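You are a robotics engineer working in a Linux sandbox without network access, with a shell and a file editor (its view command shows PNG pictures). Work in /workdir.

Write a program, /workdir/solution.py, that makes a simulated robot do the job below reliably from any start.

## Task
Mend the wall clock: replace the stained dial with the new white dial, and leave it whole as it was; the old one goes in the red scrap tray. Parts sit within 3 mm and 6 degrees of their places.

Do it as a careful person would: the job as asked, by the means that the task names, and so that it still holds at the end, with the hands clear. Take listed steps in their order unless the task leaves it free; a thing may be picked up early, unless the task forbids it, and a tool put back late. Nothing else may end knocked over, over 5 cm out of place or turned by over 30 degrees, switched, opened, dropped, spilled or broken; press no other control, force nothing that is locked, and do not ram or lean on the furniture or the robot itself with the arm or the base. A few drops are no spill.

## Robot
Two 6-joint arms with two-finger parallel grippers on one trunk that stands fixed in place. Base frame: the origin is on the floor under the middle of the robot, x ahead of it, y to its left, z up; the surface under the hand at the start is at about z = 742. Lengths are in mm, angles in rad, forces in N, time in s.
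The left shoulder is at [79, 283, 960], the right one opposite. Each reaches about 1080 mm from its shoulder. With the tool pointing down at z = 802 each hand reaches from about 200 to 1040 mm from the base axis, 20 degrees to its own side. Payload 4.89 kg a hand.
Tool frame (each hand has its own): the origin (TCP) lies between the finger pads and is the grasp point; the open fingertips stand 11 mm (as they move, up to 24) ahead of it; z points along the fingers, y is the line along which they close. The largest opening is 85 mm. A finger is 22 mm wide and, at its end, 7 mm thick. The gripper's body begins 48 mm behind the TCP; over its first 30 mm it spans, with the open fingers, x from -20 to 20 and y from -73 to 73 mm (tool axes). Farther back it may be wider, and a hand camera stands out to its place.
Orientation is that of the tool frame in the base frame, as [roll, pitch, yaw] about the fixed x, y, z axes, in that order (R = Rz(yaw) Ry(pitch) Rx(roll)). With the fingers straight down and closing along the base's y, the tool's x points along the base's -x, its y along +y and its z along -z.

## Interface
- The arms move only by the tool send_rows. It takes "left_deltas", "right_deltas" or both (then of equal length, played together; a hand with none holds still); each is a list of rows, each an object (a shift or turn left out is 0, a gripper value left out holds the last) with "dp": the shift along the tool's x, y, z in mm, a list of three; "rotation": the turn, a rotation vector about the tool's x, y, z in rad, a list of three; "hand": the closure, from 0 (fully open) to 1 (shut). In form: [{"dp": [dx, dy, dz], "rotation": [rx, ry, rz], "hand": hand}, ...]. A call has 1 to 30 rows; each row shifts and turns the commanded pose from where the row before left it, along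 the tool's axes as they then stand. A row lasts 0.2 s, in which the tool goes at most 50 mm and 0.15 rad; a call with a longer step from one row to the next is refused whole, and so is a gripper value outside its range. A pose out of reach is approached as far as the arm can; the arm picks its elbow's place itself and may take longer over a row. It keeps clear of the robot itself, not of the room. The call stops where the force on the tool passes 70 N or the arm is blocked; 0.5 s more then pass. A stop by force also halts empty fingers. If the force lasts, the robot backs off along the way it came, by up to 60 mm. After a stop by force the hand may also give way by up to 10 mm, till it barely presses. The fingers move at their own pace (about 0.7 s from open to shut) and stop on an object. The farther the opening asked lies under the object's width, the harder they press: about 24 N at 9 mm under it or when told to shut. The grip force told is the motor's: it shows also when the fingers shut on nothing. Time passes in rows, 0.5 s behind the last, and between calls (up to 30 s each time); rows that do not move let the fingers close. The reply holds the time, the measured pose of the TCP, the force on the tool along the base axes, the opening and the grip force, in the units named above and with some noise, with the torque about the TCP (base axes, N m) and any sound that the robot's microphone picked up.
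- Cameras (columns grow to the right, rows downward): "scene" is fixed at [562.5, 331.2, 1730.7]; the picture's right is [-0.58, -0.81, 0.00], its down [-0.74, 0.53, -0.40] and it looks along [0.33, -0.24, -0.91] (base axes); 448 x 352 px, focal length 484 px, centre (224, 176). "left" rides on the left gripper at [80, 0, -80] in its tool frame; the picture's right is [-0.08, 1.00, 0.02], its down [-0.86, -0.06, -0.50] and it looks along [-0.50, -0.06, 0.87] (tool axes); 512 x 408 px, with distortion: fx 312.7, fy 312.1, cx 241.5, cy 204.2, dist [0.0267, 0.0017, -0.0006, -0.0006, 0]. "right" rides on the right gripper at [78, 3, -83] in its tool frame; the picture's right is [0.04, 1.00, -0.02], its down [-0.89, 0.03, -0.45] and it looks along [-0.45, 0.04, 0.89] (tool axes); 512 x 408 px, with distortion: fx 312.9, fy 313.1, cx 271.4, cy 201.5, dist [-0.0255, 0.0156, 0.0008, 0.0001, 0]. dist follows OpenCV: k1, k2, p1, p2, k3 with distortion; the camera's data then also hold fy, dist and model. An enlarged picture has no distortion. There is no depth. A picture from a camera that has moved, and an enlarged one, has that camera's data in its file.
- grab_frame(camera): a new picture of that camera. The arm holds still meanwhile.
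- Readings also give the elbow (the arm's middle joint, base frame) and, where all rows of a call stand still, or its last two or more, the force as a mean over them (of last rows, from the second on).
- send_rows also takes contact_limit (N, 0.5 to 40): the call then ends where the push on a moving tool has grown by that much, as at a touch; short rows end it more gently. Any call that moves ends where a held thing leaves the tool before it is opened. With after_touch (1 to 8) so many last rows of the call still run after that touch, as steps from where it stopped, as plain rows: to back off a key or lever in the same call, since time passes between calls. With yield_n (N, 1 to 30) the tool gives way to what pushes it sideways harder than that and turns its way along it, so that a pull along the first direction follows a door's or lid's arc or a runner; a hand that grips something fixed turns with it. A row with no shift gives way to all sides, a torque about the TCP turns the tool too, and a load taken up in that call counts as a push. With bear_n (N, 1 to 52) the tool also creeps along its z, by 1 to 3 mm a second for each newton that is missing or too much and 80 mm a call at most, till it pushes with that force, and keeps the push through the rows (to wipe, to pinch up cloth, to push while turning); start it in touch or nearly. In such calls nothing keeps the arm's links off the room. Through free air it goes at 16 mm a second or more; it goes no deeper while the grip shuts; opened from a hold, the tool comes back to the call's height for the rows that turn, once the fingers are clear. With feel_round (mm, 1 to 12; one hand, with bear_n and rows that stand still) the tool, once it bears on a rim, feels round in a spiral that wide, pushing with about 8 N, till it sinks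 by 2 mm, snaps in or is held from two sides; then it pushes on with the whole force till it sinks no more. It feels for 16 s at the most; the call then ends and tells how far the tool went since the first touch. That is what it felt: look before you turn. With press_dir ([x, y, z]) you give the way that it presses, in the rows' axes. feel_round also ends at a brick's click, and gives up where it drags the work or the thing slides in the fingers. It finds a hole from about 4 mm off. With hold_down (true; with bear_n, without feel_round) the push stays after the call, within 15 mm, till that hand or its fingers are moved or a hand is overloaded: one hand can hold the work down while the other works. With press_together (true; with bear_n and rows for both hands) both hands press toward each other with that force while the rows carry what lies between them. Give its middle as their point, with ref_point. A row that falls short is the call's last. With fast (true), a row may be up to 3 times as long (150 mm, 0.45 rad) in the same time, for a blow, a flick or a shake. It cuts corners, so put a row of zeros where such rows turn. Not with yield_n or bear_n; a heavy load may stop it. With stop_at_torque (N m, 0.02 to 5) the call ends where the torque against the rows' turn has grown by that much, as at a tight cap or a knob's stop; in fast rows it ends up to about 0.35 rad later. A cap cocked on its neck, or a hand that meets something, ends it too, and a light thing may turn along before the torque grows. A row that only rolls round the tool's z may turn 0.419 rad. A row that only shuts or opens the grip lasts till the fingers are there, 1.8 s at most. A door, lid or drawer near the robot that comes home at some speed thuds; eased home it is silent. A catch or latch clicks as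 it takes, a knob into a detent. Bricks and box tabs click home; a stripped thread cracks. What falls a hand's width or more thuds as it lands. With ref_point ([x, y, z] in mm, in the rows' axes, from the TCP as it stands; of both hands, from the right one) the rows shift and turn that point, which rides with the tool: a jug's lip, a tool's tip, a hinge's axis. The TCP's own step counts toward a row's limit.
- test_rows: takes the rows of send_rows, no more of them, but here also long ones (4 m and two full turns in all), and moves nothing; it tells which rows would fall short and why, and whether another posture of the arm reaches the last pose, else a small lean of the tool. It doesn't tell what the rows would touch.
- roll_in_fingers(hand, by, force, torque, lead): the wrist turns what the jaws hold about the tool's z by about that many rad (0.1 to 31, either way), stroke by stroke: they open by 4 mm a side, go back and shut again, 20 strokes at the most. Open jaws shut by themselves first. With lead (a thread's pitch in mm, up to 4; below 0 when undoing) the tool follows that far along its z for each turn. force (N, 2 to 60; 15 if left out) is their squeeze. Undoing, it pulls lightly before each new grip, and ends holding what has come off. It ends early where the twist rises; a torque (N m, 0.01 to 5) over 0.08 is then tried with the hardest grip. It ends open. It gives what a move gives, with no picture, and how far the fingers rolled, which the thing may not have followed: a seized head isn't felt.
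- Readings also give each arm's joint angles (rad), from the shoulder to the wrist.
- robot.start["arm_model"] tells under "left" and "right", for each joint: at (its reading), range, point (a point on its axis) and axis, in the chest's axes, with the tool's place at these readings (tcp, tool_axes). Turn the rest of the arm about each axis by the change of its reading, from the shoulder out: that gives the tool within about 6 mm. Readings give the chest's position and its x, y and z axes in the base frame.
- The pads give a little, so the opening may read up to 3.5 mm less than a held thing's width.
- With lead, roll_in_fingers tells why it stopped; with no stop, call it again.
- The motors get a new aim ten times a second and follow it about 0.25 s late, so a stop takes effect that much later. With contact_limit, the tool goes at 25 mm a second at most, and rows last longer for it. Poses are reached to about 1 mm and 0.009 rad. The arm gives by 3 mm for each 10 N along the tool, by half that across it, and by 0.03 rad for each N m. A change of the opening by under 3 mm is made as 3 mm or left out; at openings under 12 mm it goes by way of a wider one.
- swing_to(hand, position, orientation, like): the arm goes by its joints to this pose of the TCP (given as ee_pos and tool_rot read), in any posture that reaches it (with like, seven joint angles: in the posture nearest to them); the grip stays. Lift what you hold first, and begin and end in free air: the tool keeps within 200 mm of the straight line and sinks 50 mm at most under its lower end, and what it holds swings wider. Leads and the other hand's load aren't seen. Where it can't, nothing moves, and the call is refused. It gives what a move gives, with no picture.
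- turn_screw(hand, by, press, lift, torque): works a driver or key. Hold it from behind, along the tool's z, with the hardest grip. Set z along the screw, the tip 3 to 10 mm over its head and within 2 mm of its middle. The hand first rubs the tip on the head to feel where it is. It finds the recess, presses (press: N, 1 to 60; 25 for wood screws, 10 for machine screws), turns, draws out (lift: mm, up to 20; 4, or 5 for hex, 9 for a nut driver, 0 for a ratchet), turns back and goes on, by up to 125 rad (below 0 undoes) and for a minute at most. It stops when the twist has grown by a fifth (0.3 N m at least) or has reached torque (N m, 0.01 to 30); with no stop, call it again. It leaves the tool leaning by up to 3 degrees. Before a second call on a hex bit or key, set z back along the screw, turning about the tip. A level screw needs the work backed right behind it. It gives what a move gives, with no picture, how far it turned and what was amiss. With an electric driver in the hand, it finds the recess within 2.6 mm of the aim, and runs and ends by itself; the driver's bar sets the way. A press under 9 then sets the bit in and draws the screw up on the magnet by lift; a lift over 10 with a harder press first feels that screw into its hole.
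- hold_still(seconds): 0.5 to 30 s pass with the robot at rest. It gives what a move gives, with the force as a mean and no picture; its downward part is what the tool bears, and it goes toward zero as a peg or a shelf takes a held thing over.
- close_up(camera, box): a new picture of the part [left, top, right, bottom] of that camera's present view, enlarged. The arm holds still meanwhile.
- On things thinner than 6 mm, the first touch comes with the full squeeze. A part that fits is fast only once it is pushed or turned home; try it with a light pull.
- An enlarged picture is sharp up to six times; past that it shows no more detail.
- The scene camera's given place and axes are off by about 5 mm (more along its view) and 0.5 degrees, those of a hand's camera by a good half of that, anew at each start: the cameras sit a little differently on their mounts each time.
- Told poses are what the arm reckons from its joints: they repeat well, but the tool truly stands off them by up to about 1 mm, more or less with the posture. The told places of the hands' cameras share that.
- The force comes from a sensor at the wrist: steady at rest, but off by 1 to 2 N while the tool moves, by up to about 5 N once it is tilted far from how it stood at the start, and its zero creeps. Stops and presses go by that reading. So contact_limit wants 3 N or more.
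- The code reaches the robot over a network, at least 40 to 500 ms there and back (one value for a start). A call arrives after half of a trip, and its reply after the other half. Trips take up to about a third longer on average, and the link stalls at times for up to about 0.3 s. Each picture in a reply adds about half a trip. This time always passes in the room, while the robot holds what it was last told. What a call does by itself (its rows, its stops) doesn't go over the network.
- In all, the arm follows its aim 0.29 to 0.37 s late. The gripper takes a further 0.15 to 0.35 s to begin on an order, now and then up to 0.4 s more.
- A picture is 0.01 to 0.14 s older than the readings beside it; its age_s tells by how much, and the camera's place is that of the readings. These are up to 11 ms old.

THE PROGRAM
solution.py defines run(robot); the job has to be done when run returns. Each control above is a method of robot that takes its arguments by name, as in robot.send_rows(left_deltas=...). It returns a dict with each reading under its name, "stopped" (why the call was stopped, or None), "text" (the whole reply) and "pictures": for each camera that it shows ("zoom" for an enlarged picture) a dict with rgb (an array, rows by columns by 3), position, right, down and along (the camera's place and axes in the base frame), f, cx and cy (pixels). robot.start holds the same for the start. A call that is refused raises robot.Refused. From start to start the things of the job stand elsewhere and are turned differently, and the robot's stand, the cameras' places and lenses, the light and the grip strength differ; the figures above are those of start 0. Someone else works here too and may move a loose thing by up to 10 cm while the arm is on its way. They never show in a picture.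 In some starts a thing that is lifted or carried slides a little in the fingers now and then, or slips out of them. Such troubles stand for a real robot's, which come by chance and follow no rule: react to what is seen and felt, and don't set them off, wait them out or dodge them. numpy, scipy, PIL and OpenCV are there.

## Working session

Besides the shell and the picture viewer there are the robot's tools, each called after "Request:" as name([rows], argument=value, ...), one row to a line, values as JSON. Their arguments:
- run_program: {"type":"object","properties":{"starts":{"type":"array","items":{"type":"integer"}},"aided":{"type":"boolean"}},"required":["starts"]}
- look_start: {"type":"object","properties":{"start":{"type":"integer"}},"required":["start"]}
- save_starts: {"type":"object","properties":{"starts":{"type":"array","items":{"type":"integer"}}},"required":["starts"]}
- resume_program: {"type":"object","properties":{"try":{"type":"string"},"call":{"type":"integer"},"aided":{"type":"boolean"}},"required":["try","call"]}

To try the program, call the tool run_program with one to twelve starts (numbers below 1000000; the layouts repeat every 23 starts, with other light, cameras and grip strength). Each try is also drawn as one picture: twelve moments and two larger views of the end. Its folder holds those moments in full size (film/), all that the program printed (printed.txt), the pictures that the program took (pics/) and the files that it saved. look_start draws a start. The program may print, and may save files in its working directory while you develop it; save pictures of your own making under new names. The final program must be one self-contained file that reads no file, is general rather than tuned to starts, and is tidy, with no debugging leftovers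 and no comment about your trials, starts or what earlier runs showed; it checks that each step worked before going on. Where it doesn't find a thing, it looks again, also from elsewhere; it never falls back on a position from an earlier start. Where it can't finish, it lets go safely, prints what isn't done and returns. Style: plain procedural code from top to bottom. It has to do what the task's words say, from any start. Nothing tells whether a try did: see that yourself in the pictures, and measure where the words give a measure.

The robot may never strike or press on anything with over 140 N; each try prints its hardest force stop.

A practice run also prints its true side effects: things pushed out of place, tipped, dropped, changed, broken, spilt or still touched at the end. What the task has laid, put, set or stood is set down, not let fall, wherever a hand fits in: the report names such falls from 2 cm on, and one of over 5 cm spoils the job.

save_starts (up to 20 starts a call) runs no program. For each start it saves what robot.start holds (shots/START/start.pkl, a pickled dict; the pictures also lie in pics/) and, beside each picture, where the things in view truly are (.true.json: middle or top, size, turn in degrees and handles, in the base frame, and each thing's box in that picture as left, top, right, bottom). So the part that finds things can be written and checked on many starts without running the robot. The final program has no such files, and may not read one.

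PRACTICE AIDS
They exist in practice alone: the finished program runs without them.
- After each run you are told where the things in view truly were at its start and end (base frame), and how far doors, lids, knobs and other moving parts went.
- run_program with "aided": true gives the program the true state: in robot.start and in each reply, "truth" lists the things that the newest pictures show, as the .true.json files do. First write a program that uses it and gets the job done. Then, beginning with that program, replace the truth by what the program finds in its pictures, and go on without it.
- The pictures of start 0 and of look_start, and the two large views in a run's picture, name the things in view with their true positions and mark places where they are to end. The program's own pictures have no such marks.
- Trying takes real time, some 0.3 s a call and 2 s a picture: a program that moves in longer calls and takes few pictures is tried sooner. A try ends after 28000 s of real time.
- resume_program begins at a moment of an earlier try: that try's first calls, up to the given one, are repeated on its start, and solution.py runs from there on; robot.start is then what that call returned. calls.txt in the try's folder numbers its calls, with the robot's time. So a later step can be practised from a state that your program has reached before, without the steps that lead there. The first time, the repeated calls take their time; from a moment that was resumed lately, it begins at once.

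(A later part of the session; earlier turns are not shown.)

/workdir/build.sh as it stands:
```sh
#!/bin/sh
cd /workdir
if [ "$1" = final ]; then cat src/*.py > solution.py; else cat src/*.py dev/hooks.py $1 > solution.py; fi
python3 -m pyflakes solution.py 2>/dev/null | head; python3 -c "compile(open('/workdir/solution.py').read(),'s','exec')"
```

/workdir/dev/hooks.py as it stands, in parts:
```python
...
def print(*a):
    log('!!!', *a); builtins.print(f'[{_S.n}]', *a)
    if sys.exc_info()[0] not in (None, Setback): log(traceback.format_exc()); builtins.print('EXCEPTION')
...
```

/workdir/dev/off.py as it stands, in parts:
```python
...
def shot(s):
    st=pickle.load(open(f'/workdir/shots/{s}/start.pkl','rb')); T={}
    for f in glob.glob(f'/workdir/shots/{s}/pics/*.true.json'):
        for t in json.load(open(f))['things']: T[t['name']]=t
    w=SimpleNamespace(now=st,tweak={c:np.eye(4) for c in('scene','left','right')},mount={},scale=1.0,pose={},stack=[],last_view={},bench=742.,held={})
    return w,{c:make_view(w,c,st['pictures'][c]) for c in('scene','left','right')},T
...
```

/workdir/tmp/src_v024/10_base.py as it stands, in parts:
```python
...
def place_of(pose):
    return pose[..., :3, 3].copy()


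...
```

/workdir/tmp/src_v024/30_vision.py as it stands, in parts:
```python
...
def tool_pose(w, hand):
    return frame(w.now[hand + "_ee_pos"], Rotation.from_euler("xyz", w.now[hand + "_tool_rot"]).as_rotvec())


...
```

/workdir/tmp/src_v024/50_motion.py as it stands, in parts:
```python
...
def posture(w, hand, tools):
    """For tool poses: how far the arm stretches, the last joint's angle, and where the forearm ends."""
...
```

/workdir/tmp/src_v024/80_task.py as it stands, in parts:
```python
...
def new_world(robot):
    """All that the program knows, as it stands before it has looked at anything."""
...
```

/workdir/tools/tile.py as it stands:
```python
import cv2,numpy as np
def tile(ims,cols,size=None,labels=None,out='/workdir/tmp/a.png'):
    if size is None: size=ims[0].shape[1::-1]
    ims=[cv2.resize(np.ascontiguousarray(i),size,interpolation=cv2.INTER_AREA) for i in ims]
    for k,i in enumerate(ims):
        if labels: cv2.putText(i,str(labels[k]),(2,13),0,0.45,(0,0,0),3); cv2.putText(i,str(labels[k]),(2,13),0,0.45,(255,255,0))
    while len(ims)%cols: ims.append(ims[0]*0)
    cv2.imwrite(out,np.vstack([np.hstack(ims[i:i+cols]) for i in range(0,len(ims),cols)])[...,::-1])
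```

View /workdir/runs/024_start94/film.png

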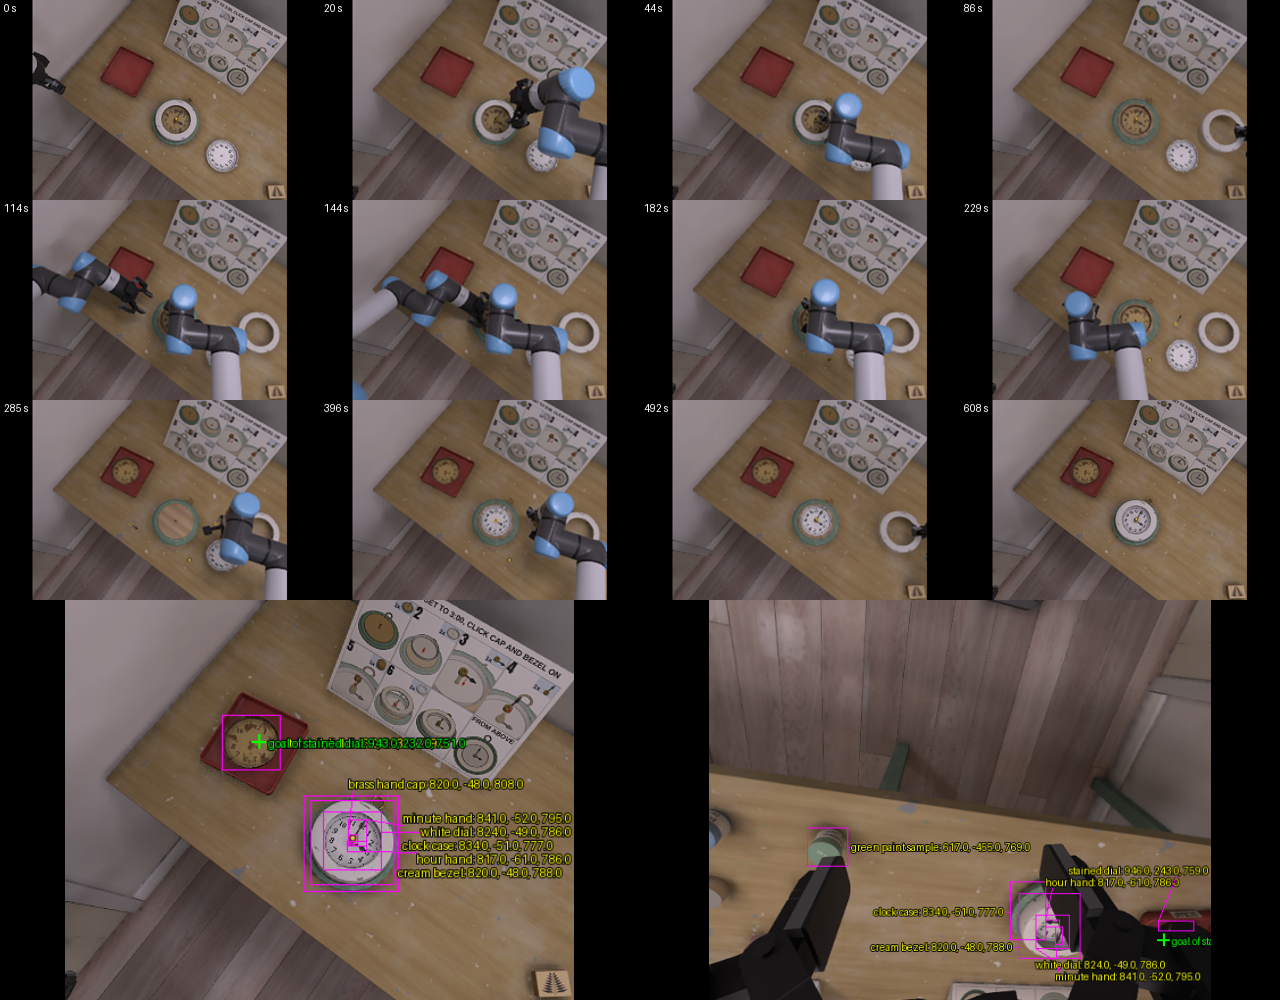

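```bash
cd /workdir && cp -r src tmp/src_v024 && cmp solution.py runs/024_start94/solution.py && cat src/*.py | cmp - solution.py && grep -n -i "truth\|open(\|pickle\|trial\|start [0-9]\|debug\|todo" solution.py; grep -n "print(" solution.py; cat runs/024_start94/printed.txt | tail -5; grep -i -c "snap" runs/024_start92/calls.txt; sed -n '100,103p' runs/024_start92/calls.txt | cut -c1-200
```

```text
991:def red_footprint(w, view, points):
1007:    red = ndimage.binary_opening(ndimage.binary_fill_holes(red_footprint(w, view, map_plane(w.bench)) > 0), disc(8))
1023:    footprint = red_footprint(w, behind(w, view, "stained dial"), apply(w.pose["tray"], shifts))
1872:            print(f"Setback: {setback}")
1908:        print("The clock is mended and the stained dial lies in the tray.")
1911:        print(f"Stopped: {setback}. Not done: {left or 'the last check'}.")
Setback: the fingers missed the hour hand
Setback: stopped in row 4 (right hand): the held thing left the tool; the commanded pose is now the measured one
The clock is mended and the stained dial lies in the tray.
0
100 195.1 s send_rows
101 197.9 s send_rows
102 198.1 s grab_frame
103 198.3 s close_up
```

Request:
run_program(starts=[12,13,14,15,16,17,18,19,20,21,22])

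```text
start 12: the program ran to its end; ended at 613 s after 298 calls; force stops 0; side effects: none; picture: runs/025_start12/film.png
truly, at the start (base frame, mm): clock case middle [862.0, -17.0, 763.0], turned -109.0 degrees; white dial middle [812.0, -266.0, 740.0], turned 77.0 degrees; hour hand middle [844.0, -25.0, 771.0], turned 161.0 degrees; minute hand middle [870.0, -20.0, 781.0], turned -109.0 degrees; brass hand cap middle [849.0, -13.0, 794.0], turned -109.0 degrees; cream bezel middle [849.0, -13.0, 773.0], turned -109.0 degrees; stained dial middle [853.0, -14.0, 771.0], turned -109.0 degrees; scrap top [972.0, 237.0, 736.0], turned -69.0 degrees; fern stamp middle [720.0, -493.0, 743.0], turned 7.0 degrees
truly, at the end (base frame, mm): clock case middle [862.0, -16.0, 763.0], turned -109.0 degrees; white dial middle [852.0, -13.0, 771.0], turned -108.0 degrees; hour hand middle [844.0, -25.0, 771.0], turned 162.0 degrees; minute hand middle [869.0, -19.0, 781.0], turned -108.0 degrees; brass hand cap middle [848.0, -12.0, 794.0], turned -102.0 degrees; cream bezel middle [848.0, -12.0, 773.0], turned -109.0 degrees; stained dial middle [980.0, 240.0, 744.0], turned -101.0 degrees; scrap top [972.0, 237.0, 736.0], turned -69.0 degrees
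Setback: the fingers met something above the white dial
The clock is mended and the stained dial lies in the tray.

start 13: the program ran to its end; ended at 577 s after 260 calls; force stops 0; side effects: none; picture: runs/025_start13/film.png
truly, at the start (base frame, mm): clock case middle [874.0, 51.0, 769.0], turned -95.0 degrees; white dial middle [814.0, -161.0, 747.0], turned -132.0 degrees; hour hand middle [859.0, 40.0, 777.0], turned 175.0 degrees; minute hand middle [881.0, 51.0, 786.0], turned -95.0 degrees; brass hand cap middle [860.0, 52.0, 799.0], turned -95.0 degrees; cream bezel middle [860.0, 52.0, 779.0], turned -95.0 degrees; stained dial middle [864.0, 52.0, 777.0], turned -95.0 degrees; scrap top [932.0, 343.0, 743.0], turned -96.0 degrees; red scrap tray middle [932.0, 343.0, 752.0], turned -96.0 degrees; green paint sample middle [655.0, -414.0, 758.0], turned -130.0 degrees
truly, at the end (base frame, mm): clock case middle [874.0, 52.0, 769.0], turned -94.0 degrees; white dial middle [865.0, 52.0, 777.0], turned -94.0 degrees; hour hand middle [860.0, 41.0, 777.0], turned 176.0 degrees; minute hand middle [882.0, 52.0, 786.0], turned -94.0 degrees; brass hand cap middle [861.0, 53.0, 800.0], turned -94.0 degrees; cream bezel middle [861.0, 53.0, 779.0], turned -95.0 degrees; stained dial middle [933.0, 354.0, 751.0], turned -66.0 degrees; scrap top [932.0, 343.0, 743.0], turned -96.0 degrees; green paint sample middle [655.0, -414.0, 758.0], turned -130.0 degrees; blue paint sample middle [659.0, -506.0, 758.0], turned -84.0 degrees
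The clock is mended and the stained dial lies in the tray.

start 14: the program ran to its end; ended at 394 s after 194 calls; force stops 0; side effects: none; picture: runs/025_start14/film.png
truly, at the start (base frame, mm): clock case middle [803.0, -11.0, 774.0], turned -91.0 degrees; white dial middle [873.0, -311.0, 750.0], turned -129.0 degrees; hour hand middle [788.0, -25.0, 782.0], turned 179.0 degrees; minute hand middle [811.0, -11.0, 792.0], turned -91.0 degrees; brass hand cap middle [788.0, -11.0, 805.0], turned -91.0 degrees; cream bezel middle [788.0, -11.0, 784.0], turned -91.0 degrees; stained dial middle [793.0, -11.0, 782.0], turned -91.0 degrees; scrap top [872.0, 243.0, 746.0], turned -76.0 degrees; red scrap tray middle [872.0, 243.0, 755.0], turned -76.0 degrees; green paint sample middle [559.0, -504.0, 762.0], turned -60.0 degrees; fern stamp middle [715.0, -495.0, 754.0], turned -8.0 degrees; pink knob pack middle [805.0, -541.0, 788.0], turned -3.0 degrees; blue paint sample middle [531.0, -581.0, 762.0], turned -58.0 degrees; dark wax puck middle [640.0, -597.0, 755.0], turned 126.0 degrees
truly, at the end (base frame, mm): clock case middle [803.0, -11.0, 774.0], turned -91.0 degrees; white dial middle [873.0, -311.0, 750.0], turned -129.0 degrees; hour hand middle [760.0, -438.0, 747.0], turned 179.0 degrees; minute hand middle [722.0, -361.0, 747.0], turned -82.0 degrees; brass hand cap middle [869.0, -160.0, 749.0], turned -90.0 degrees; cream bezel middle [690.0, -209.0, 758.0], turned -91.0 degrees; stained dial middle [643.0, -376.0, 756.0], turned -91.0 degrees; scrap top [872.0, 243.0, 746.0], turned -76.0 degrees; green paint sample middle [559.0, -504.0, 762.0], turned -60.0 degrees; blue paint sample middle [531.0, -581.0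, 762.0], turned -58.0 degrees
Setback: stopped in row 5 (right hand): the held thing left the tool; the commanded pose is now the measured one
Setback: the hour hand did not come to stand at the right height
Setback: the fingers missed the stained dial
Setback: the fingers missed the stained dial
Setback: the fingers missed the stained dial
Setback: the fingers missed the stained dial
Setback: the fingers missed the stained dial
Setback: the fingers missed the stained dial
Stopped: there were too many setbacks. Not done: stained dial to the tray, white dial to the clock, hour hand to the clock, minute hand to the clock, cap to the clock, bezel to the clock.

start 15: the program ran to its end; ended at 289 s after 128 calls; force stops 0; side effects: none; picture: runs/025_start15/film.png
truly, at the start (base frame, mm): clock case middle [642.0, 364.0, 772.0], turned -46.0 degrees; white dial middle [573.0, 659.0, 748.0], turned 99.0 degrees; hour hand middle [641.0, 344.0, 780.0], turned -136.0 degrees; minute hand middle [648.0, 369.0, 790.0], turned -46.0 degrees; brass hand cap middle [632.0, 354.0, 803.0], turned -46.0 degrees; cream bezel middle [632.0, 354.0, 782.0], turned -46.0 degrees; stained dial middle [635.0, 357.0, 780.0], turned -46.0 degrees; scrap top [789.0, 138.0, 744.0], turned -76.0 degrees; green paint sample middle [797.0, -15.0, 759.0], turned -3.0 degrees; red scrap tray middle [789.0, 138.0, 753.0], turned -76.0 degrees; blue paint sample middle [855.0, -88.0, 759.0], turned -112.0 degrees; fern stamp middle [889.0, 0.0, 753.0], turned 67.0 degrees
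truly, at the end (base frame, mm): clock case middle [642.0, 364.0, 772.0], turned -46.0 degrees; white dial middle [573.0, 659.0, 748.0], turned 99.0 degrees; hour hand middle [925.0, 249.0, 745.0], turned -137.0 degrees; minute hand middle [812.0, 538.0, 745.0], turned -45.0 degrees; brass hand cap middle [737.0, 512.0, 748.0], turned -49.0 degrees; cream bezel middle [844.0, 393.0, 756.0], turned -46.0 degrees; stained dial middle [791.0, 147.0, 752.0], turned -56.0 degrees; scrap top [789.0, 138.0, 744.0], turned -76.0 degrees
truly, parts that move: brown carton left wall turns from 90 (shut) to 0 (open) degrees: 2 at the start, 2 to 2 on the way, 2 at the end; brown carton left top flap turns from 90 (shut) to 0 (open) degrees: 0 at the start, 0 to 0 on the way, 0 at the end
Setback: no grip takes the white dial to the clock
Setback: no grip takes the white dial to the clock
Setback: no grip takes the white dial to the clock
Setback: no grip takes the white dial to the clock
Setback: no grip takes the white dial to the clock
Setback: no grip takes the white dial to the clock
Setback: no grip takes the white dial to the clock
Stopped: there were too many setbacks. Not done: white dial to the clock, hour hand to the clock, minute hand to the clock, cap to the clock, bezel to the clock.

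start 16: the program ran to its end; ended at 625 s after 331 calls; force stops 0; side effects: none; picture: runs/025_start16/film.png
truly, at the start (base frame, mm): clock case middle [783.0, -226.0, 775.0], turned -124.0 degrees; white dial middle [761.0, -489.0, 750.0], turned -82.0 degrees; hour hand middle [762.0, -230.0, 784.0], turned 146.0 degrees; minute hand middle [790.0, -231.0, 795.0], turned -124.0 degrees; brass hand cap middle [770.0, -218.0, 809.0], turned -124.0 degrees; cream bezel middle [770.0, -218.0, 786.0], turned -124.0 degrees; stained dial middle [774.0, -220.0, 784.0], turned -124.0 degrees; scrap top [985.0, -21.0, 745.0], turned -146.0 degrees; fern stamp middle [591.0, -654.0, 753.0], turned -23.0 degrees
truly, at the end (base frame, mm): clock case middle [782.0, -226.0, 775.0], turned -124.0 degrees; white dial middle [773.0, -221.0, 784.0], turned -124.0 degrees; hour hand middle [762.0, -230.0, 784.0], turned 146.0 degrees; minute hand middle [789.0, -231.0, 795.0], turned -124.0 degrees; brass hand cap middle [769.0, -218.0, 809.0], turned -122.0 degrees; cream bezel middle [769.0, -218.0, 786.0], turned -124.0 degrees; stained dial middle [985.0, -23.0, 753.0], turned 144.0 degrees; scrap top [985.0, -21.0, 745.0], turned -146.0 degrees; door middle [354.0, 709.0, 1000.0], turned to 0.0 degrees (shut 0.0, open 100.0)
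truly, parts that move: door turns from 0 (shut) to 100 (open) degrees: 0 at the start, 0 to 0 on the way, 0 at the end
Setback: stopped in row 4 (right hand): the held thing left the tool; the commanded pose is now the measured one
Setback: stopped in row 7 (right hand): the held thing left the tool; the commanded pose is now the measured one
The clock is mended and the stained dial lies in the tray.

start 17: the program ran to its end; ended at 559 s after 293 calls; force stops 0; side effects: none; picture: runs/025_start17/film.png
truly, at the start (base frame, mm): clock case middle [867.0, -81.0, 767.0], turned -111.0 degrees; white dial middle [880.0, 191.0, 744.0], turned 12.0 degrees; hour hand middle [849.0, -88.0, 775.0], turned 159.0 degrees; minute hand middle [875.0, -84.0, 785.0], turned -111.0 degrees; brass hand cap middle [854.0, -76.0, 798.0], turned -111.0 degrees; cream bezel middle [854.0, -76.0, 777.0], turned -111.0 degrees; stained dial middle [858.0, -77.0, 775.0], turned -111.0 degrees; scrap top [793.0, -362.0, 740.0], turned -110.0 degrees; red scrap tray middle [793.0, -362.0, 748.0], turned -110.0 degrees; green paint sample middle [576.0, -478.0, 756.0], turned -77.0 degrees; blue paint sample middle [578.0, -600.0, 756.0], turned -85.0 degrees; fern stamp middle [704.0, -619.0, 749.0], turned 2.0 degrees; pink knob pack middle [813.0, -624.0, 754.0], turned -81.0 degrees; dark wax puck middle [630.0, -688.0, 750.0], turned 61.0 degrees
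truly, at the end (base frame, mm): clock case middle [868.0, -81.0, 767.0], turned -112.0 degrees; white dial middle [858.0, -77.0, 775.0], turned -111.0 degrees; hour hand middle [850.0, -88.0, 775.0], turned 158.0 degrees; minute hand middle [875.0, -83.0, 785.0], turned -111.0 degrees; brass hand cap middle [854.0, -76.0, 798.0], turned -104.0 degrees; cream bezel middle [854.0, -76.0, 777.0], turned -111.0 degrees; stained dial middle [792.0, -369.0, 747.0], turned -130.0 degrees; scrap top [793.0, -362.0, 740.0], turned -110.0 degrees; green paint sample middle [576.0, -478.0, 756.0], turned -77.0 degrees
Setback: stopped in row 7 (right hand): the held thing left the tool; the commanded pose is now the measured one
The clock is mended and the stained dial lies in the tray.

start 18: the program ran to its end; ended at 670 s after 375 calls; force stops 0; side effects: none; picture: runs/025_start18/film.png
truly, at the start (base frame, mm): clock case middle [865.0, -46.0, 777.0], turned -118.0 degrees; white dial middle [866.0, -313.0, 754.0], turned 109.0 degrees; hour hand middle [845.0, -51.0, 786.0], turned 152.0 degrees; minute hand middle [872.0, -50.0, 796.0], turned -118.0 degrees; brass hand cap middle [852.0, -39.0, 810.0], turned -118.0 degrees; cream bezel middle [852.0, -39.0, 788.0], turned -118.0 degrees; stained dial middle [856.0, -41.0, 786.0], turned -118.0 degrees; scrap top [990.0, 215.0, 749.0], turned -123.0 degrees; green paint sample middle [641.0, -496.0, 764.0], turned -52.0 degrees; fern stamp middle [773.0, -486.0, 757.0], turned -15.0 degrees; blue paint sample middle [595.0, -622.0, 764.0], turned -90.0 degrees; pink knob pack middle [869.0, -583.0, 763.0], turned -74.0 degrees; dark wax puck middle [760.0, -638.0, 759.0], turned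 -58.0 degrees
truly, at the end (base frame, mm): clock case middle [865.0, -46.0, 777.0], turned -118.0 degrees; white dial middle [856.0, -42.0, 786.0], turned -118.0 degrees; hour hand middle [845.0, -51.0, 786.0], turned 152.0 degrees; minute hand middle [871.0, -50.0, 796.0], turned -118.0 degrees; brass hand cap middle [852.0, -39.0, 810.0], turned -118.0 degrees; cream bezel middle [852.0, -39.0, 788.0], turned -118.0 degrees; stained dial middle [996.0, 219.0, 757.0], turned -123.0 degrees; scrap top [990.0, 215.0, 749.0], turned -123.0 degrees; green paint sample middle [641.0, -496.0, 764.0], turned -52.0 degrees
truly, parts that move: brown carton left top flap turns from 90 (shut) to 0 (open) degrees: 0 at the start, 0 to 0 on the way, 0 at the end; brown carton front top flap turns from 90 (shut) to 0 (open) degrees: 0 at the start, 0 to 0 on the way, 0 at the end; brown carton back top flap turns from 90 (shut) to 0 (open) degrees: 0 at the start, 0 to 0 on the way, 0 at the end; brown carton left wall turns from 90 (shut) to 0 (open) degrees: 2 at the start, 2 to 2 on the way, 2 at the end; brown carton right top flap turns from 90 (shut) to 0 (open) degrees: -0 at the start, -0 to -0 on the way, -0 at the end; brown carton back wall turns from 90 (shut) to 0 (open) degrees: 178 at the start, 178 to 178 on the way, 178 at the end
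Setback: the fingers missed the hour hand
Setback: the hour hand was not found
The clock is mended and the stained dial lies in the tray.

start 19: the program ran to its end; ended at 16 s after 9 calls; force stops 0; side effects: panel door leaf is still touched; picture: runs/025_start19/film.png
truly, at the start (base frame, mm): clock case middle [775.0, -415.0, 772.0], turned -127.0 degrees; white dial middle [485.0, -578.0, 746.0], turned -31.0 degrees; hour hand middle [754.0, -417.0, 781.0], turned 143.0 degrees; minute hand middle [782.0, -420.0, 791.0], turned -127.0 degrees; brass hand cap middle [763.0, -406.0, 805.0], turned -127.0 degrees; cream bezel middle [763.0, -406.0, 783.0], turned -127.0 degrees; stained dial middle [767.0, -408.0, 781.0], turned -127.0 degrees; scrap top [895.0, -211.0, 742.0], turned -105.0 degrees; fern stamp middle [418.0, -778.0, 750.0], turned 11.0 degrees; dark wax puck middle [368.0, -924.0, 752.0], turned -100.0 degrees
truly, at the end (base frame, mm): clock case middle [775.0, -415.0, 772.0], turned -127.0 degrees; white dial middle [485.0, -578.0, 746.0], turned -31.0 degrees; hour hand middle [754.0, -417.0, 781.0], turned 143.0 degrees; minute hand middle [782.0, -420.0, 791.0], turned -127.0 degrees; brass hand cap middle [763.0, -406.0, 805.0], turned -127.0 degrees; cream bezel middle [763.0, -406.0, 783.0], turned -127.0 degrees; stained dial middle [767.0, -408.0, 781.0], turned -127.0 degrees; scrap top [895.0, -211.0, 742.0], turned -105.0 degrees; door middle [216.0, 551.0, 997.0], turned to -0.0 degrees (shut 0.0, open 100.0)
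truly, parts that move: door turns from 0 (shut) to 100 (open) degrees: -0 at the start, -0 to -0 on the way, -0 at the end
Setback: stopped in row 9 (left hand): the arm was blocked; the commanded pose is now the measured one
Setback: stopped in row 2 (left hand): the arm was blocked; the commanded pose is now the measured one
Setback: stopped in row 3 (left hand): the arm was blocked; the commanded pose is now the measured one
Setback: stopped in row 3 (left hand): the arm was blocked (forearm on something outside); the commanded pose is now the measured one
Setback: stopped in row 2 (left hand): the arm was blocked (forearm on something outside); the commanded pose is now the measured one
Setback: stopped in row 3 (left hand): the arm was blocked (forearm on something outside); the commanded pose is now the measured one
Setback: stopped in row 2 (left hand): the arm was blocked (forearm on something outside); the commanded pose is now the measured one
Stopped: there were too many setbacks. Not done: everything.

start 20: the program ran to its end; ended at 484 s after 267 calls; force stops 0; side effects: none; picture: runs/025_start20/film.png
truly, at the start (base frame, mm): clock case middle [750.0, 240.0, 777.0], turned -73.0 degrees; white dial middle [929.0, 29.0, 755.0], turned 95.0 degrees; hour hand middle [741.0, 224.0, 785.0], turned -163.0 degrees; minute hand middle [758.0, 242.0, 794.0], turned -73.0 degrees; brass hand cap middle [737.0, 236.0, 807.0], turned -73.0 degrees; cream bezel middle [737.0, 236.0, 787.0], turned -73.0 degrees; stained dial middle [741.0, 237.0, 785.0], turned -73.0 degrees; scrap top [760.0, 506.0, 751.0], turned -55.0 degrees; green paint sample middle [713.0, -279.0, 767.0], turned -116.0 degrees; fern stamp middle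 [852.0, -247.0, 760.0], turned 60.0 degrees; blue paint sample middle [752.0, -338.0, 767.0], turned -67.0 degrees; dark wax puck middle [869.0, -348.0, 760.0], turned -47.0 degrees; red scrap tray middle [760.0, 506.0, 759.0], turned -55.0 degrees; pink knob pack middle [982.0, -245.0, 764.0], turned -86.0 degrees
truly, at the end (base frame, mm): clock case middle [750.0, 239.0, 777.0], turned -73.0 degrees; white dial middle [741.0, 236.0, 785.0], turned -73.0 degrees; hour hand middle [741.0, 223.0, 785.0], turned -163.0 degrees; minute hand middle [757.0, 241.0, 794.0], turned -73.0 degrees; brass hand cap middle [737.0, 235.0, 807.0], turned -73.0 degrees; cream bezel middle [737.0, 235.0, 787.0], turned -74.0 degrees; stained dial middle [754.0, 513.0, 759.0], turned -54.0 degrees; scrap top [760.0, 506.0, 751.0], turned -55.0 degrees; green paint sample middle [713.0, -279.0, 767.0], turned -116.0 degrees; blue paint sample middle [752.0, -338.0, 767.0], turned -67.0 degrees
truly, parts that move: brown carton left bottom flap turns from 90 (shut) to 0 (open) degrees: 0 at the start, 0 to 0 on the way, 0 at the end; brown carton left wall turns from 90 (shut) to 0 (open) degrees: 2 at the start, 2 to 2 on the way, 2 at the end
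The clock is mended and the stained dial lies in the tray.

start 21: the program ran to its end; ended at 617 s after 269 calls; force stops 0; side effects: none; picture: runs/025_start21/film.png
truly, at the start (base frame, mm): clock case middle [831.0, 223.0, 771.0], turned -73.0 degrees; white dial middle [913.0, -20.0, 749.0], turned -155.0 degrees; hour hand middle [821.0, 207.0, 779.0], turned -163.0 degrees; minute hand middle [838.0, 225.0, 789.0], turned -73.0 degrees; brass hand cap middle [818.0, 219.0, 801.0], turned -73.0 degrees; cream bezel middle [818.0, 219.0, 781.0], turned -73.0 degrees; stained dial middle [822.0, 220.0, 779.0], turned -73.0 degrees; scrap top [795.0, 463.0, 746.0], turned -55.0 degrees; green paint sample middle [702.0, -216.0, 762.0], turned -106.0 degrees; fern stamp middle [793.0, -147.0, 754.0], turned 16.0 degrees; blue paint sample middle [703.0, -317.0, 762.0], turned -44.0 degrees; dark wax puck middle [798.0, -297.0, 756.0], turned -76.0 degrees; red scrap tray middle [795.0, 463.0, 754.0], turned -55.0 degrees; pink knob pack middle [953.0, -255.0, 760.0], turned -103.0 degrees
truly, at the end (base frame, mm): clock case middle [829.0, 226.0, 771.0], turned -71.0 degrees; white dial middle [820.0, 222.0, 779.0], turned -71.0 degrees; hour hand middle [821.0, 210.0, 779.0], turned -160.0 degrees; minute hand middle [836.0, 228.0, 789.0], turned -71.0 degrees; brass hand cap middle [816.0, 221.0, 801.0], turned -71.0 degrees; cream bezel middle [816.0, 221.0, 781.0], turned -71.0 degrees; stained dial middle [790.0, 467.0, 753.0], turned -65.0 degrees; scrap top [795.0, 463.0, 746.0], turned -55.0 degrees; green paint sample middle [702.0, -216.0, 762.0], turned -106.0 degrees
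The clock is mended and the stained dial lies in the tray.

start 22: the program ran to its end; ended at 525 s after 270 calls; force stops 0; side effects: none; picture: runs/025_start22/film.png
truly, at the start (base frame, mm): clock case middle [893.0, 87.0, 766.0], turned -72.0 degrees; white dial middle [784.0, -174.0, 741.0], turned 160.0 degrees; hour hand middle [882.0, 68.0, 775.0], turned -162.0 degrees; minute hand middle [901.0, 89.0, 786.0], turned -72.0 degrees; brass hand cap middle [878.0, 82.0, 799.0], turned -72.0 degrees; cream bezel middle [878.0, 82.0, 777.0], turned -72.0 degrees; stained dial middle [882.0, 83.0, 775.0], turned -72.0 degrees; scrap top [848.0, 403.0, 736.0], turned -73.0 degrees; red scrap tray middle [848.0, 403.0, 745.0], turned -73.0 degrees; fern stamp middle [785.0, -347.0, 745.0], turned -12.0 degrees
truly, at the end (base frame, mm): clock case middle [892.0, 87.0, 766.0], turned -72.0 degrees; white dial middle [882.0, 83.0, 775.0], turned -72.0 degrees; hour hand middle [882.0, 69.0, 775.0], turned -162.0 degrees; minute hand middle [900.0, 90.0, 786.0], turned -72.0 degrees; brass hand cap middle [878.0, 82.0, 799.0], turned -73.0 degrees; cream bezel middle [878.0, 82.0, 777.0], turned -72.0 degrees; stained dial middle [850.0, 417.0, 745.0], turned -34.0 degrees; scrap top [848.0, 403.0, 736.0], turned -73.0 degrees; blue paint sample middle [629.0, -516.0, 752.0], turned -135.0 degrees
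The clock is mended and the stained dial lies in the tray.
```

View /workdir/runs/025_start19/film.png

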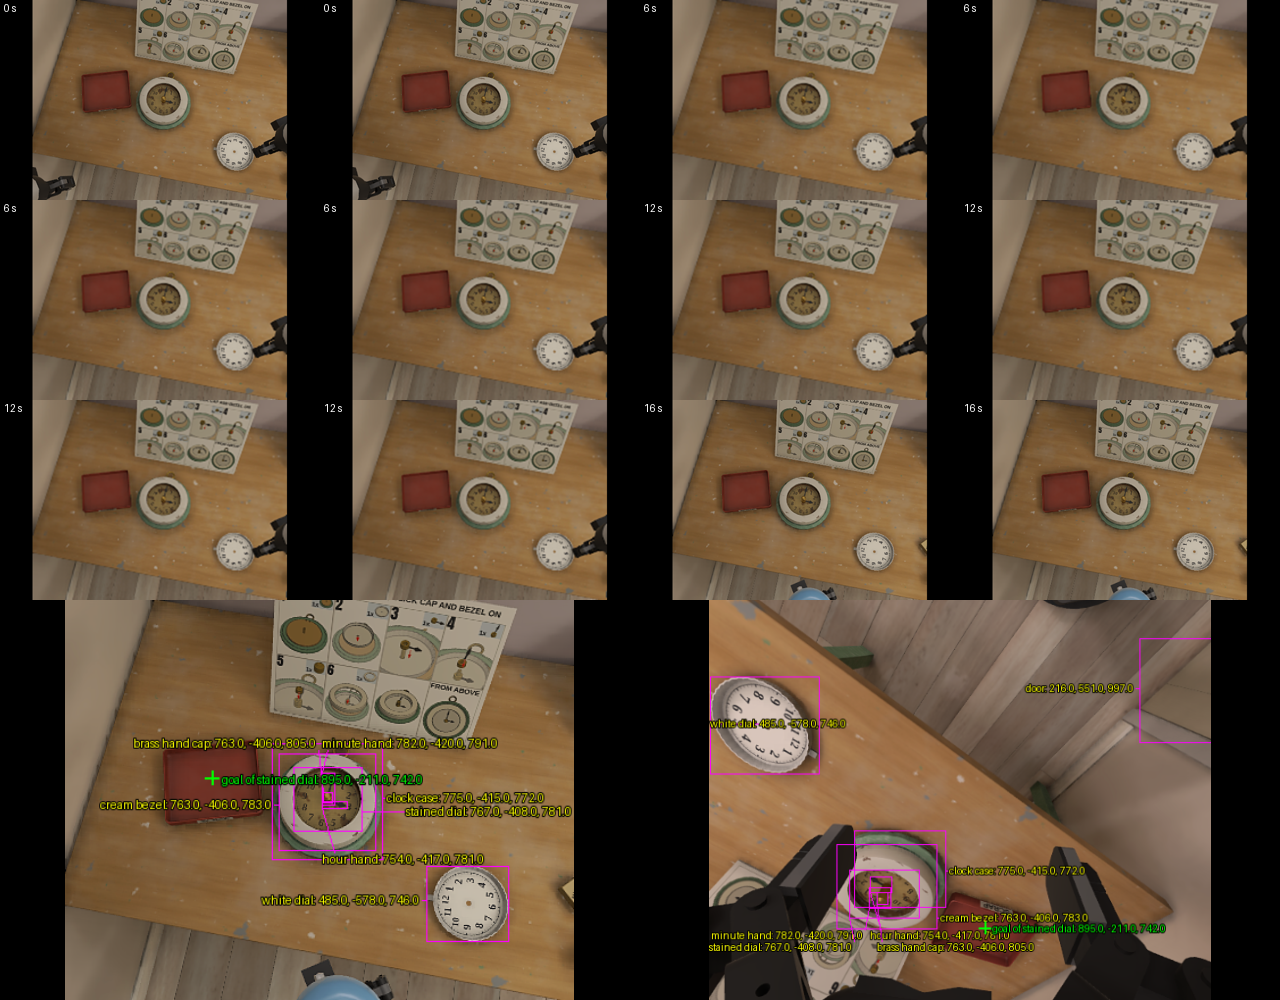

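View /workdir/runs/025_start15/film.png

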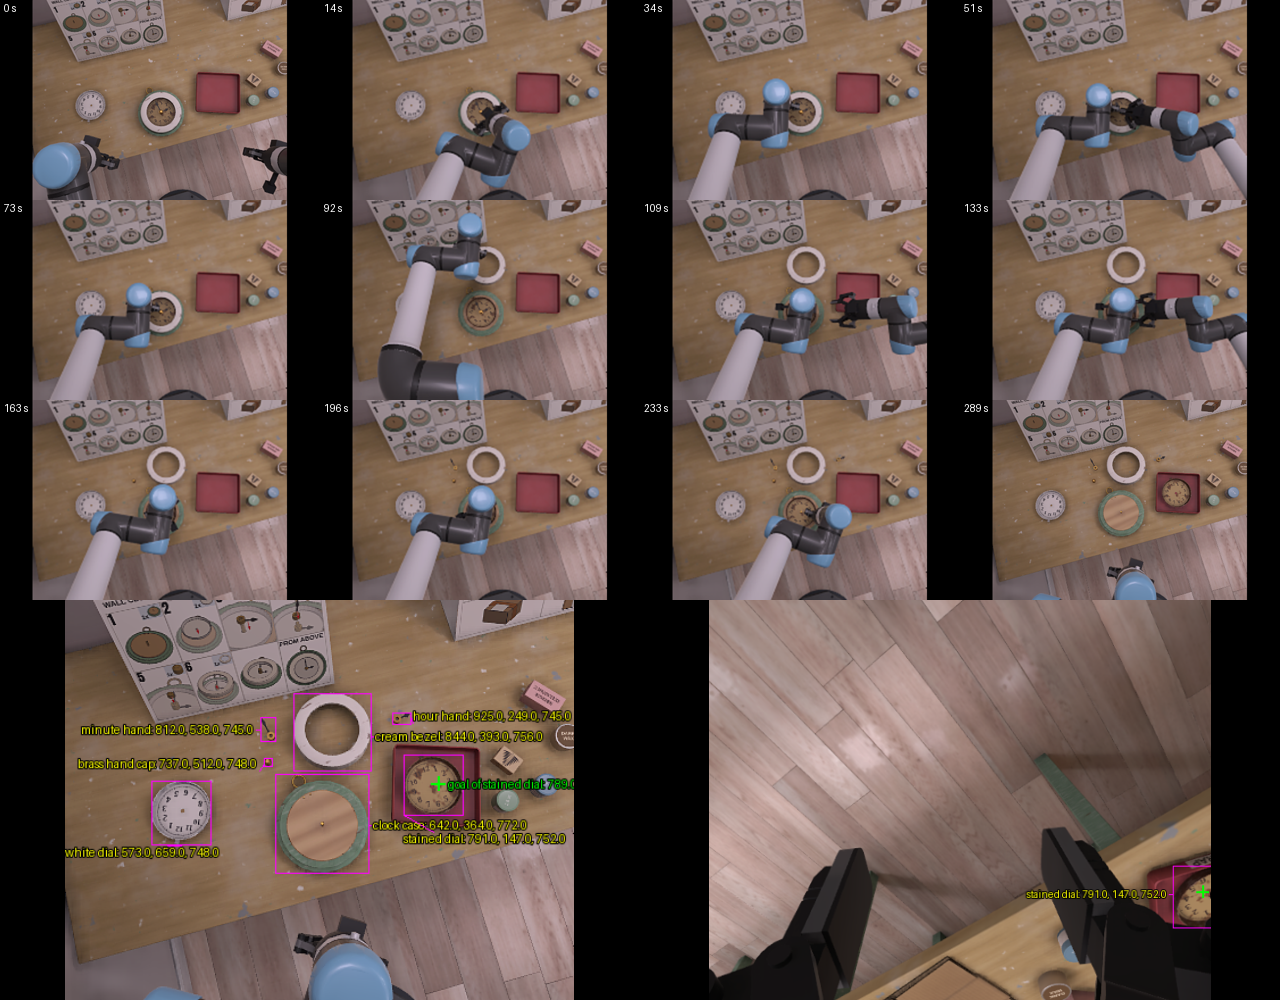

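View /workdir/runs/025_start14/film.png

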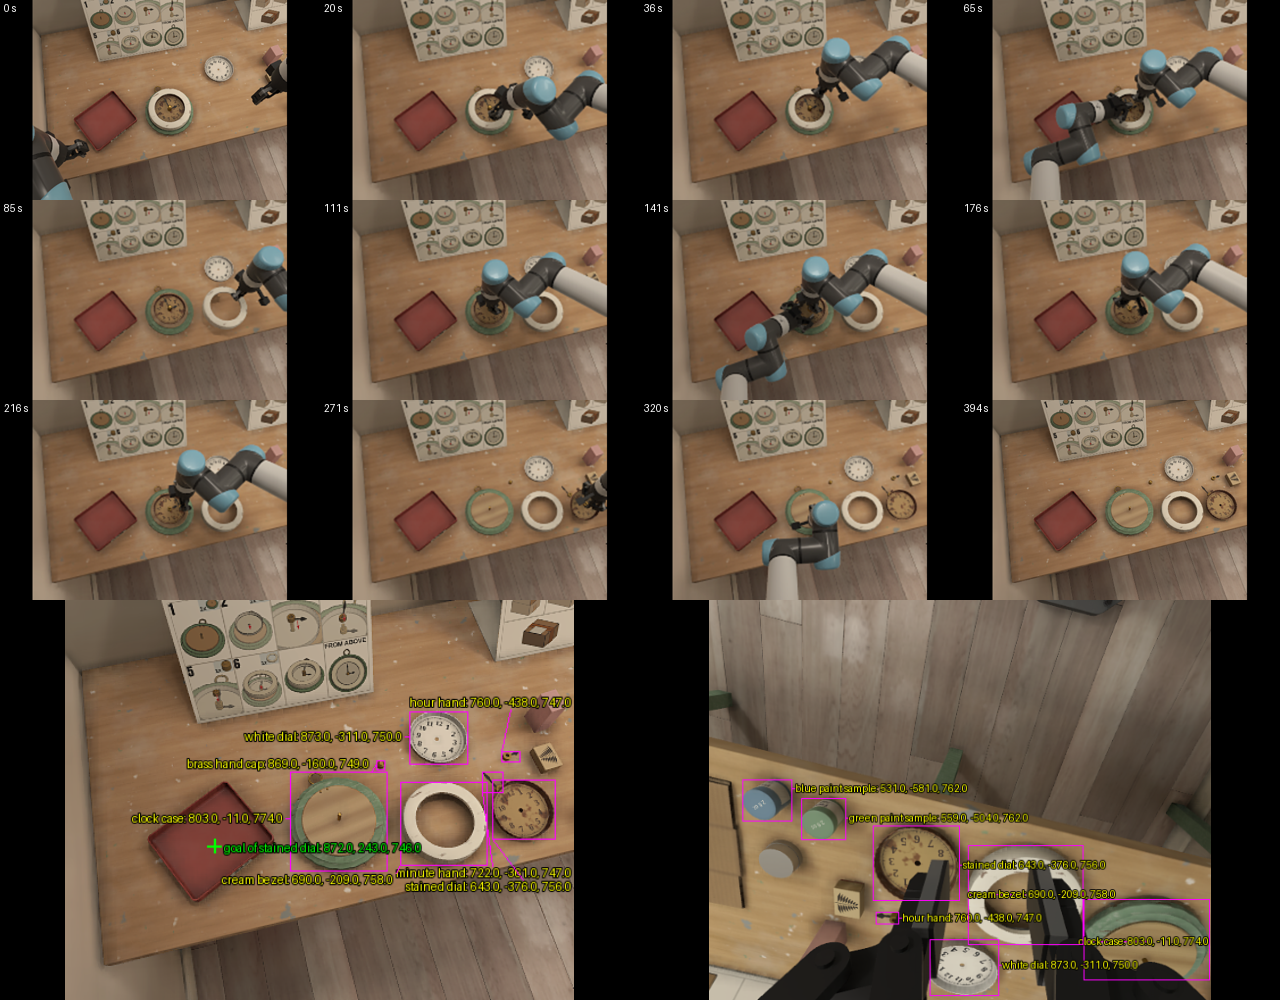

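Request:
save_starts(starts=[12,13,14,15,16,17,18,19,20,21,22,37,38,39,40,41,42,61,62,65])

```text
shots/12: start.pkl, pics/000_scene.true.json, pics/000_right.true.json, pics/000_left.true.json
shots/13: start.pkl, pics/000_scene.true.json, pics/000_right.true.json, pics/000_left.true.json
shots/14: start.pkl, pics/000_scene.true.json, pics/000_right.true.json, pics/000_left.true.json
shots/15: start.pkl, pics/000_scene.true.json, pics/000_right.true.json, pics/000_left.true.json
shots/16: start.pkl, pics/000_scene.true.json, pics/000_right.true.json, pics/000_left.true.json
shots/17: start.pkl, pics/000_scene.true.json, pics/000_right.true.json, pics/000_left.true.json
shots/18: start.pkl, pics/000_scene.true.json, pics/000_right.true.json, pics/000_left.true.json
shots/19: start.pkl, pics/000_scene.true.json, pics/000_right.true.json, pics/000_left.true.json
shots/20: start.pkl, pics/000_scene.true.json, pics/000_right.true.json, pics/000_left.true.json
shots/21: start.pkl, pics/000_scene.true.json, pics/000_right.true.json, pics/000_left.true.json
shots/22: start.pkl, pics/000_scene.true.json, pics/000_right.true.json, pics/000_left.true.json
shots/37: start.pkl, pics/000_scene.true.json, pics/000_right.true.json, pics/000_left.true.json
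shots/38: start.pkl, pics/000_scene.true.json, pics/000_right.true.json, pics/000_left.true.json
shots/39: start.pkl, pics/000_scene.true.json, pics/000_right.true.json, pics/000_left.true.json
shots/40: start.pkl, pics/000_scene.true.json, pics/000_right.true.json, pics/000_left.true.json
shots/41: start.pkl, pics/000_scene.true.json, pics/000_right.true.json, pics/000_left.true.json
shots/42: start.pkl, pics/000_scene.true.json, pics/000_right.true.json, pics/000_left.true.json
shots/61: start.pkl, pics/000_scene.true.json, pics/000_right.true.json, pics/000_left.true.json
shots/62: start.pkl, pics/000_scene.true.json, pics/000_right.true.json, pics/000_left.true.json
shots/65: start.pkl, pics/000_scene.true.json, pics/000_right.true.json, pics/000_left.true.json
```

```bash
cd /workdir; sed -n '/^def _next/,$p' dev/off.py
```

```text
def _next(w,zoom):
    for i,r in w.trace.views.items():
        if r[2]>w.n and (r[4]['dist'] is None and r[4]['fx']>500 or r[4]['dist'] is None and r[3]!='scene')==zoom:
            w.n=r[2]; return w.trace.view(i)
def look(w,camera):
    w.last_view[camera]=_next(w,False); return w.last_view[camera]
def look_closely(w,camera,points): return _next(w,True)
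def true_pose(v,n):
    t=v.truth[n]; a=np.radians(t['yaw']+90)
    return level(np.array([*t['centre'][:2],t['foot_top_z'][0]])-(n!='tray')*heading(a)*(t['size'][1]-t['size'][0])/2,a)
def world(s):
    w0,V,T=shot(s); t=time.time()
    w=new_world(SimpleNamespace(start=w0.now)); w.mount=w0.mount; seat_all(w,np.eye(4))
    for h in HANDS: align_to_fingers(w,h,[V[h]])
    ok=spot_clock(w,V['scene']); e=place_of(w.pose['case'])[:2]-T['cream bezel']['centre'][:2]; es=w.scale-T['cream bezel']['size'][0]/174
    w.scale=T['clock case']['size'][1]/229.3; w.bench=T['clock case']['foot_top_z'][0]
    w.pose['case']=level((*T['cream bezel']['centre'][:2],w.bench),np.radians(T['clock case']['yaw']+90)); w.pose.update({n:seat_of(w,n) for n in w.stack})
    w.main = min(HANDS, key=lambda hand: np.linalg.norm(place_of(w.pose["case"]) - w.shoulder[hand]))
    align_scene_camera(w,V['scene']); map_bench(w,list(V.values()))
    ok2=spot_tray(w,V['scene']) or spot_tray(w,V['left'])
    tr=T.get('scrap'); d=T['white dial']; y=np.radians(d['yaw']+90)
    w.pose['white dial']=level(np.array([*d['centre'][:2],w.bench])-5*heading(y),y)
    map_bench(w,list(V.values()))
    return w
```

```bash
cd /workdir && ./build.sh && cd dev && cat > r1.py <<'E'
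from off import *
for s in range(23):
    w,V,T=shot(s); st=w.now; c=np.array(T['cream bezel']['centre'][:2])
    print(s,'clock',c,'bear',int(np.degrees(np.arctan2(c[1],c[0]))),'d',int(np.hypot(*c)),'noon',T['clock case']['yaw']+90,'| L',np.round(st['left_ee_pos']).astype(int),'pan',int(np.degrees(posture(new_world(SimpleNamespace(start=st)),'left',tool_pose(w,'left'))[1])),'yaw',int(np.degrees(st['left_tool_rot'][2])),'el',np.round(st['left_elbow']).astype(int),'R',np.round(st['right_ee_pos']).astype(int),'| cam',place_of(V['scene'].pose).round().astype(int),'door',T.get('door',{}).get('centre'))
print({k:v for k,v in shot(19)[2].items() if 'door' in k or 'bench' in k or 'top' in k}); print(list(shot(19)[2]),list(shot(15)[2]))
E
python3 r1.py
```

```text
0 clock [854.  44.] bear 2 d 855 noon -9.0 | L [ 647  366 1076] pan 7 yaw -179 el [ 147  425 1376] R [ 570 -173 1081] | cam [ 562  331 1731] door None
1 clock [890. 165.] bear 10 d 905 noon -20.0 | L [566 352 999] pan 7 yaw 179 el [  88  417 1384] R [ 541 -147 1012] | cam [ 641  422 1791] door None
2 clock [821. -47.] bear -3 d 822 noon -9.0 | L [ 585  184 1048] pan -10 yaw 179 el [ 136  399 1378] R [ 689 -252 1012] | cam [ 600  -12 1777] door None
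3 clock [849. 141.] bear 9 d 860 noon -26.0 | L [ 613  521 1058] pan 24 yaw -179 el [ 120  439 1380] R [ 637 -132  998] | cam [ 641  419 1749] door None
4 clock [841. 129.] bear 8 d 850 noon 8.0 | L [532 335 992] pan 5 yaw -179 el [  60  413 1385] R [ 557  -68 1066] | cam [ 488  152 1817] door None
5 clock [769. 165.] bear 12 d 786 noon -10.0 | L [ 511  353 1029] pan 8 yaw 179 el [  22  407 1383] R [ 560  -24 1048] | cam [ 608  118 1750] door None
6 clock [803. 122.] bear 8 d 812 noon -4.0 | L [ 428  362 1046] pan 11 yaw -179 el [ -72  385 1362] R [ 548 -120 1041] | cam [ 465  214 1790] door None
7 clock [847. 167.] bear 11 d 863 noon 8.0 | L [ 554  391 1086] pan 12 yaw -179 el [  50  411 1385] R [ 545 -131 1094] | cam [ 687  180 1803] door None
8 clock [803. 170.] bear 11 d 820 noon -6.0 | L [ 526  483 1078] pan 24 yaw -179 el [  31  399 1384] R [ 610 -118 1046] | cam [ 557  388 1753] door None
9 clock [737. 224.] bear 16 d 770 noon 4.0 | L [ 501  500 1017] pan 27 yaw -179 el [  24  393 1383] R [ 558  -53 1076] | cam [ 587  370 1754] door None
10 clock [722. 254.] bear 19 d 765 noon 14.0 | L [486 523 997] pan 31 yaw 179 el [  23  389 1382] R [ 560    2 1026] | cam [ 468  227 1755] door None
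11 clock [806. 245.] bear 16 d 842 noon 15.0 | L [ 550  492 1036] pan 23 yaw 179 el [  63  414 1385] R [ 560   21 1052] | cam [ 614  244 1778] door None
12 clock [849. -13.] bear 0 d 849 noon -19.0 | L [ 491  270 1060] pan -2 yaw -179 el [  12  415 1382] R [ 625 -193  991] | cam [ 646  120 1840] door None
13 clock [860.  52.] bear 3 d 861 noon -5.0 | L [ 685  327 1070] pan 3 yaw -179 el [ 189  421 1365] R [ 549 -114 1042] | cam [ 633 -203 1724] door None
14 clock [788. -11.] bear 0 d 788 noon -1.0 | L [ 704  366 1043] pan 7 yaw 180 el [ 206  431 1359] R [ 617 -253 1039] | cam [ 513  178 1733] door None
15 clock [632. 354.] bear 29 d 724 noon 44.0 | L [ 424  488 1090] pan 31 yaw -179 el [ -60  338 1359] R [560  -9 989] | cam [ 512  330 1805] door None
16 clock [ 770. -218.] bear -15 d 800 noon -34.0 | L [ 598  113 1063] pan -17 yaw -179 el [ 171  378 1368] R [ 609 -397 1020] | cam [ 494    8 1751] door None
17 clock [854. -76.] bear -5 d 857 noon -21.0 | L [ 639  146 1041] pan -13 yaw 179 el [ 197  380 1360] R [ 687 -385  989] | cam [ 644  131 1740] door None
18 clock [852. -39.] bear -2 d 852 noon -28.0 | L [ 562  265 1096] pan -2 yaw 180 el [  78  412 1385] R [ 693 -365 1065] | cam [ 584 -153 1825] door None
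19 clock [ 763. -406.] bear -28 d 864 noon -37.0 | L [ 560  -18 1092] pan -29 yaw -180 el [ 196  335 1354] R [ 455 -603 1036] | cam [ 473 -273 1796] door None
20 clock [737. 236.] bear 17 d 773 noon 17.0 | L [ 458  528 1058] pan 34 yaw 179 el [ -15  361 1374] R [ 641  -84 1006] | cam [ 553  346 1766] door None
21 clock [818. 219.] bear 14 d 846 noon 17.0 | L [ 491  427 1026] pan 19 yaw 180 el [   1  392 1380] R [641 -81 988] | cam [ 440  315 1731] door None
22 clock [878.  82.] bear 5 d 881 noon 18.0 | L [ 600  399 1016] pan 12 yaw 179 el [ 112  424 1382] R [ 544 -135 1055] | cam [ 625  169 1806] door None
{}
['clock case', 'white dial', 'hour hand', 'minute hand', 'brass hand cap', 'cream bezel', 'stained dial', 'scrap', 'fern stamp', 'dark wax puck'] ['clock case', 'white dial', 'hour hand', 'minute hand', 'brass hand cap', 'cream bezel', 'stained dial', 'scrap', 'green paint sample', 'red scrap tray', 'blue paint sample', 'fern stamp']
```

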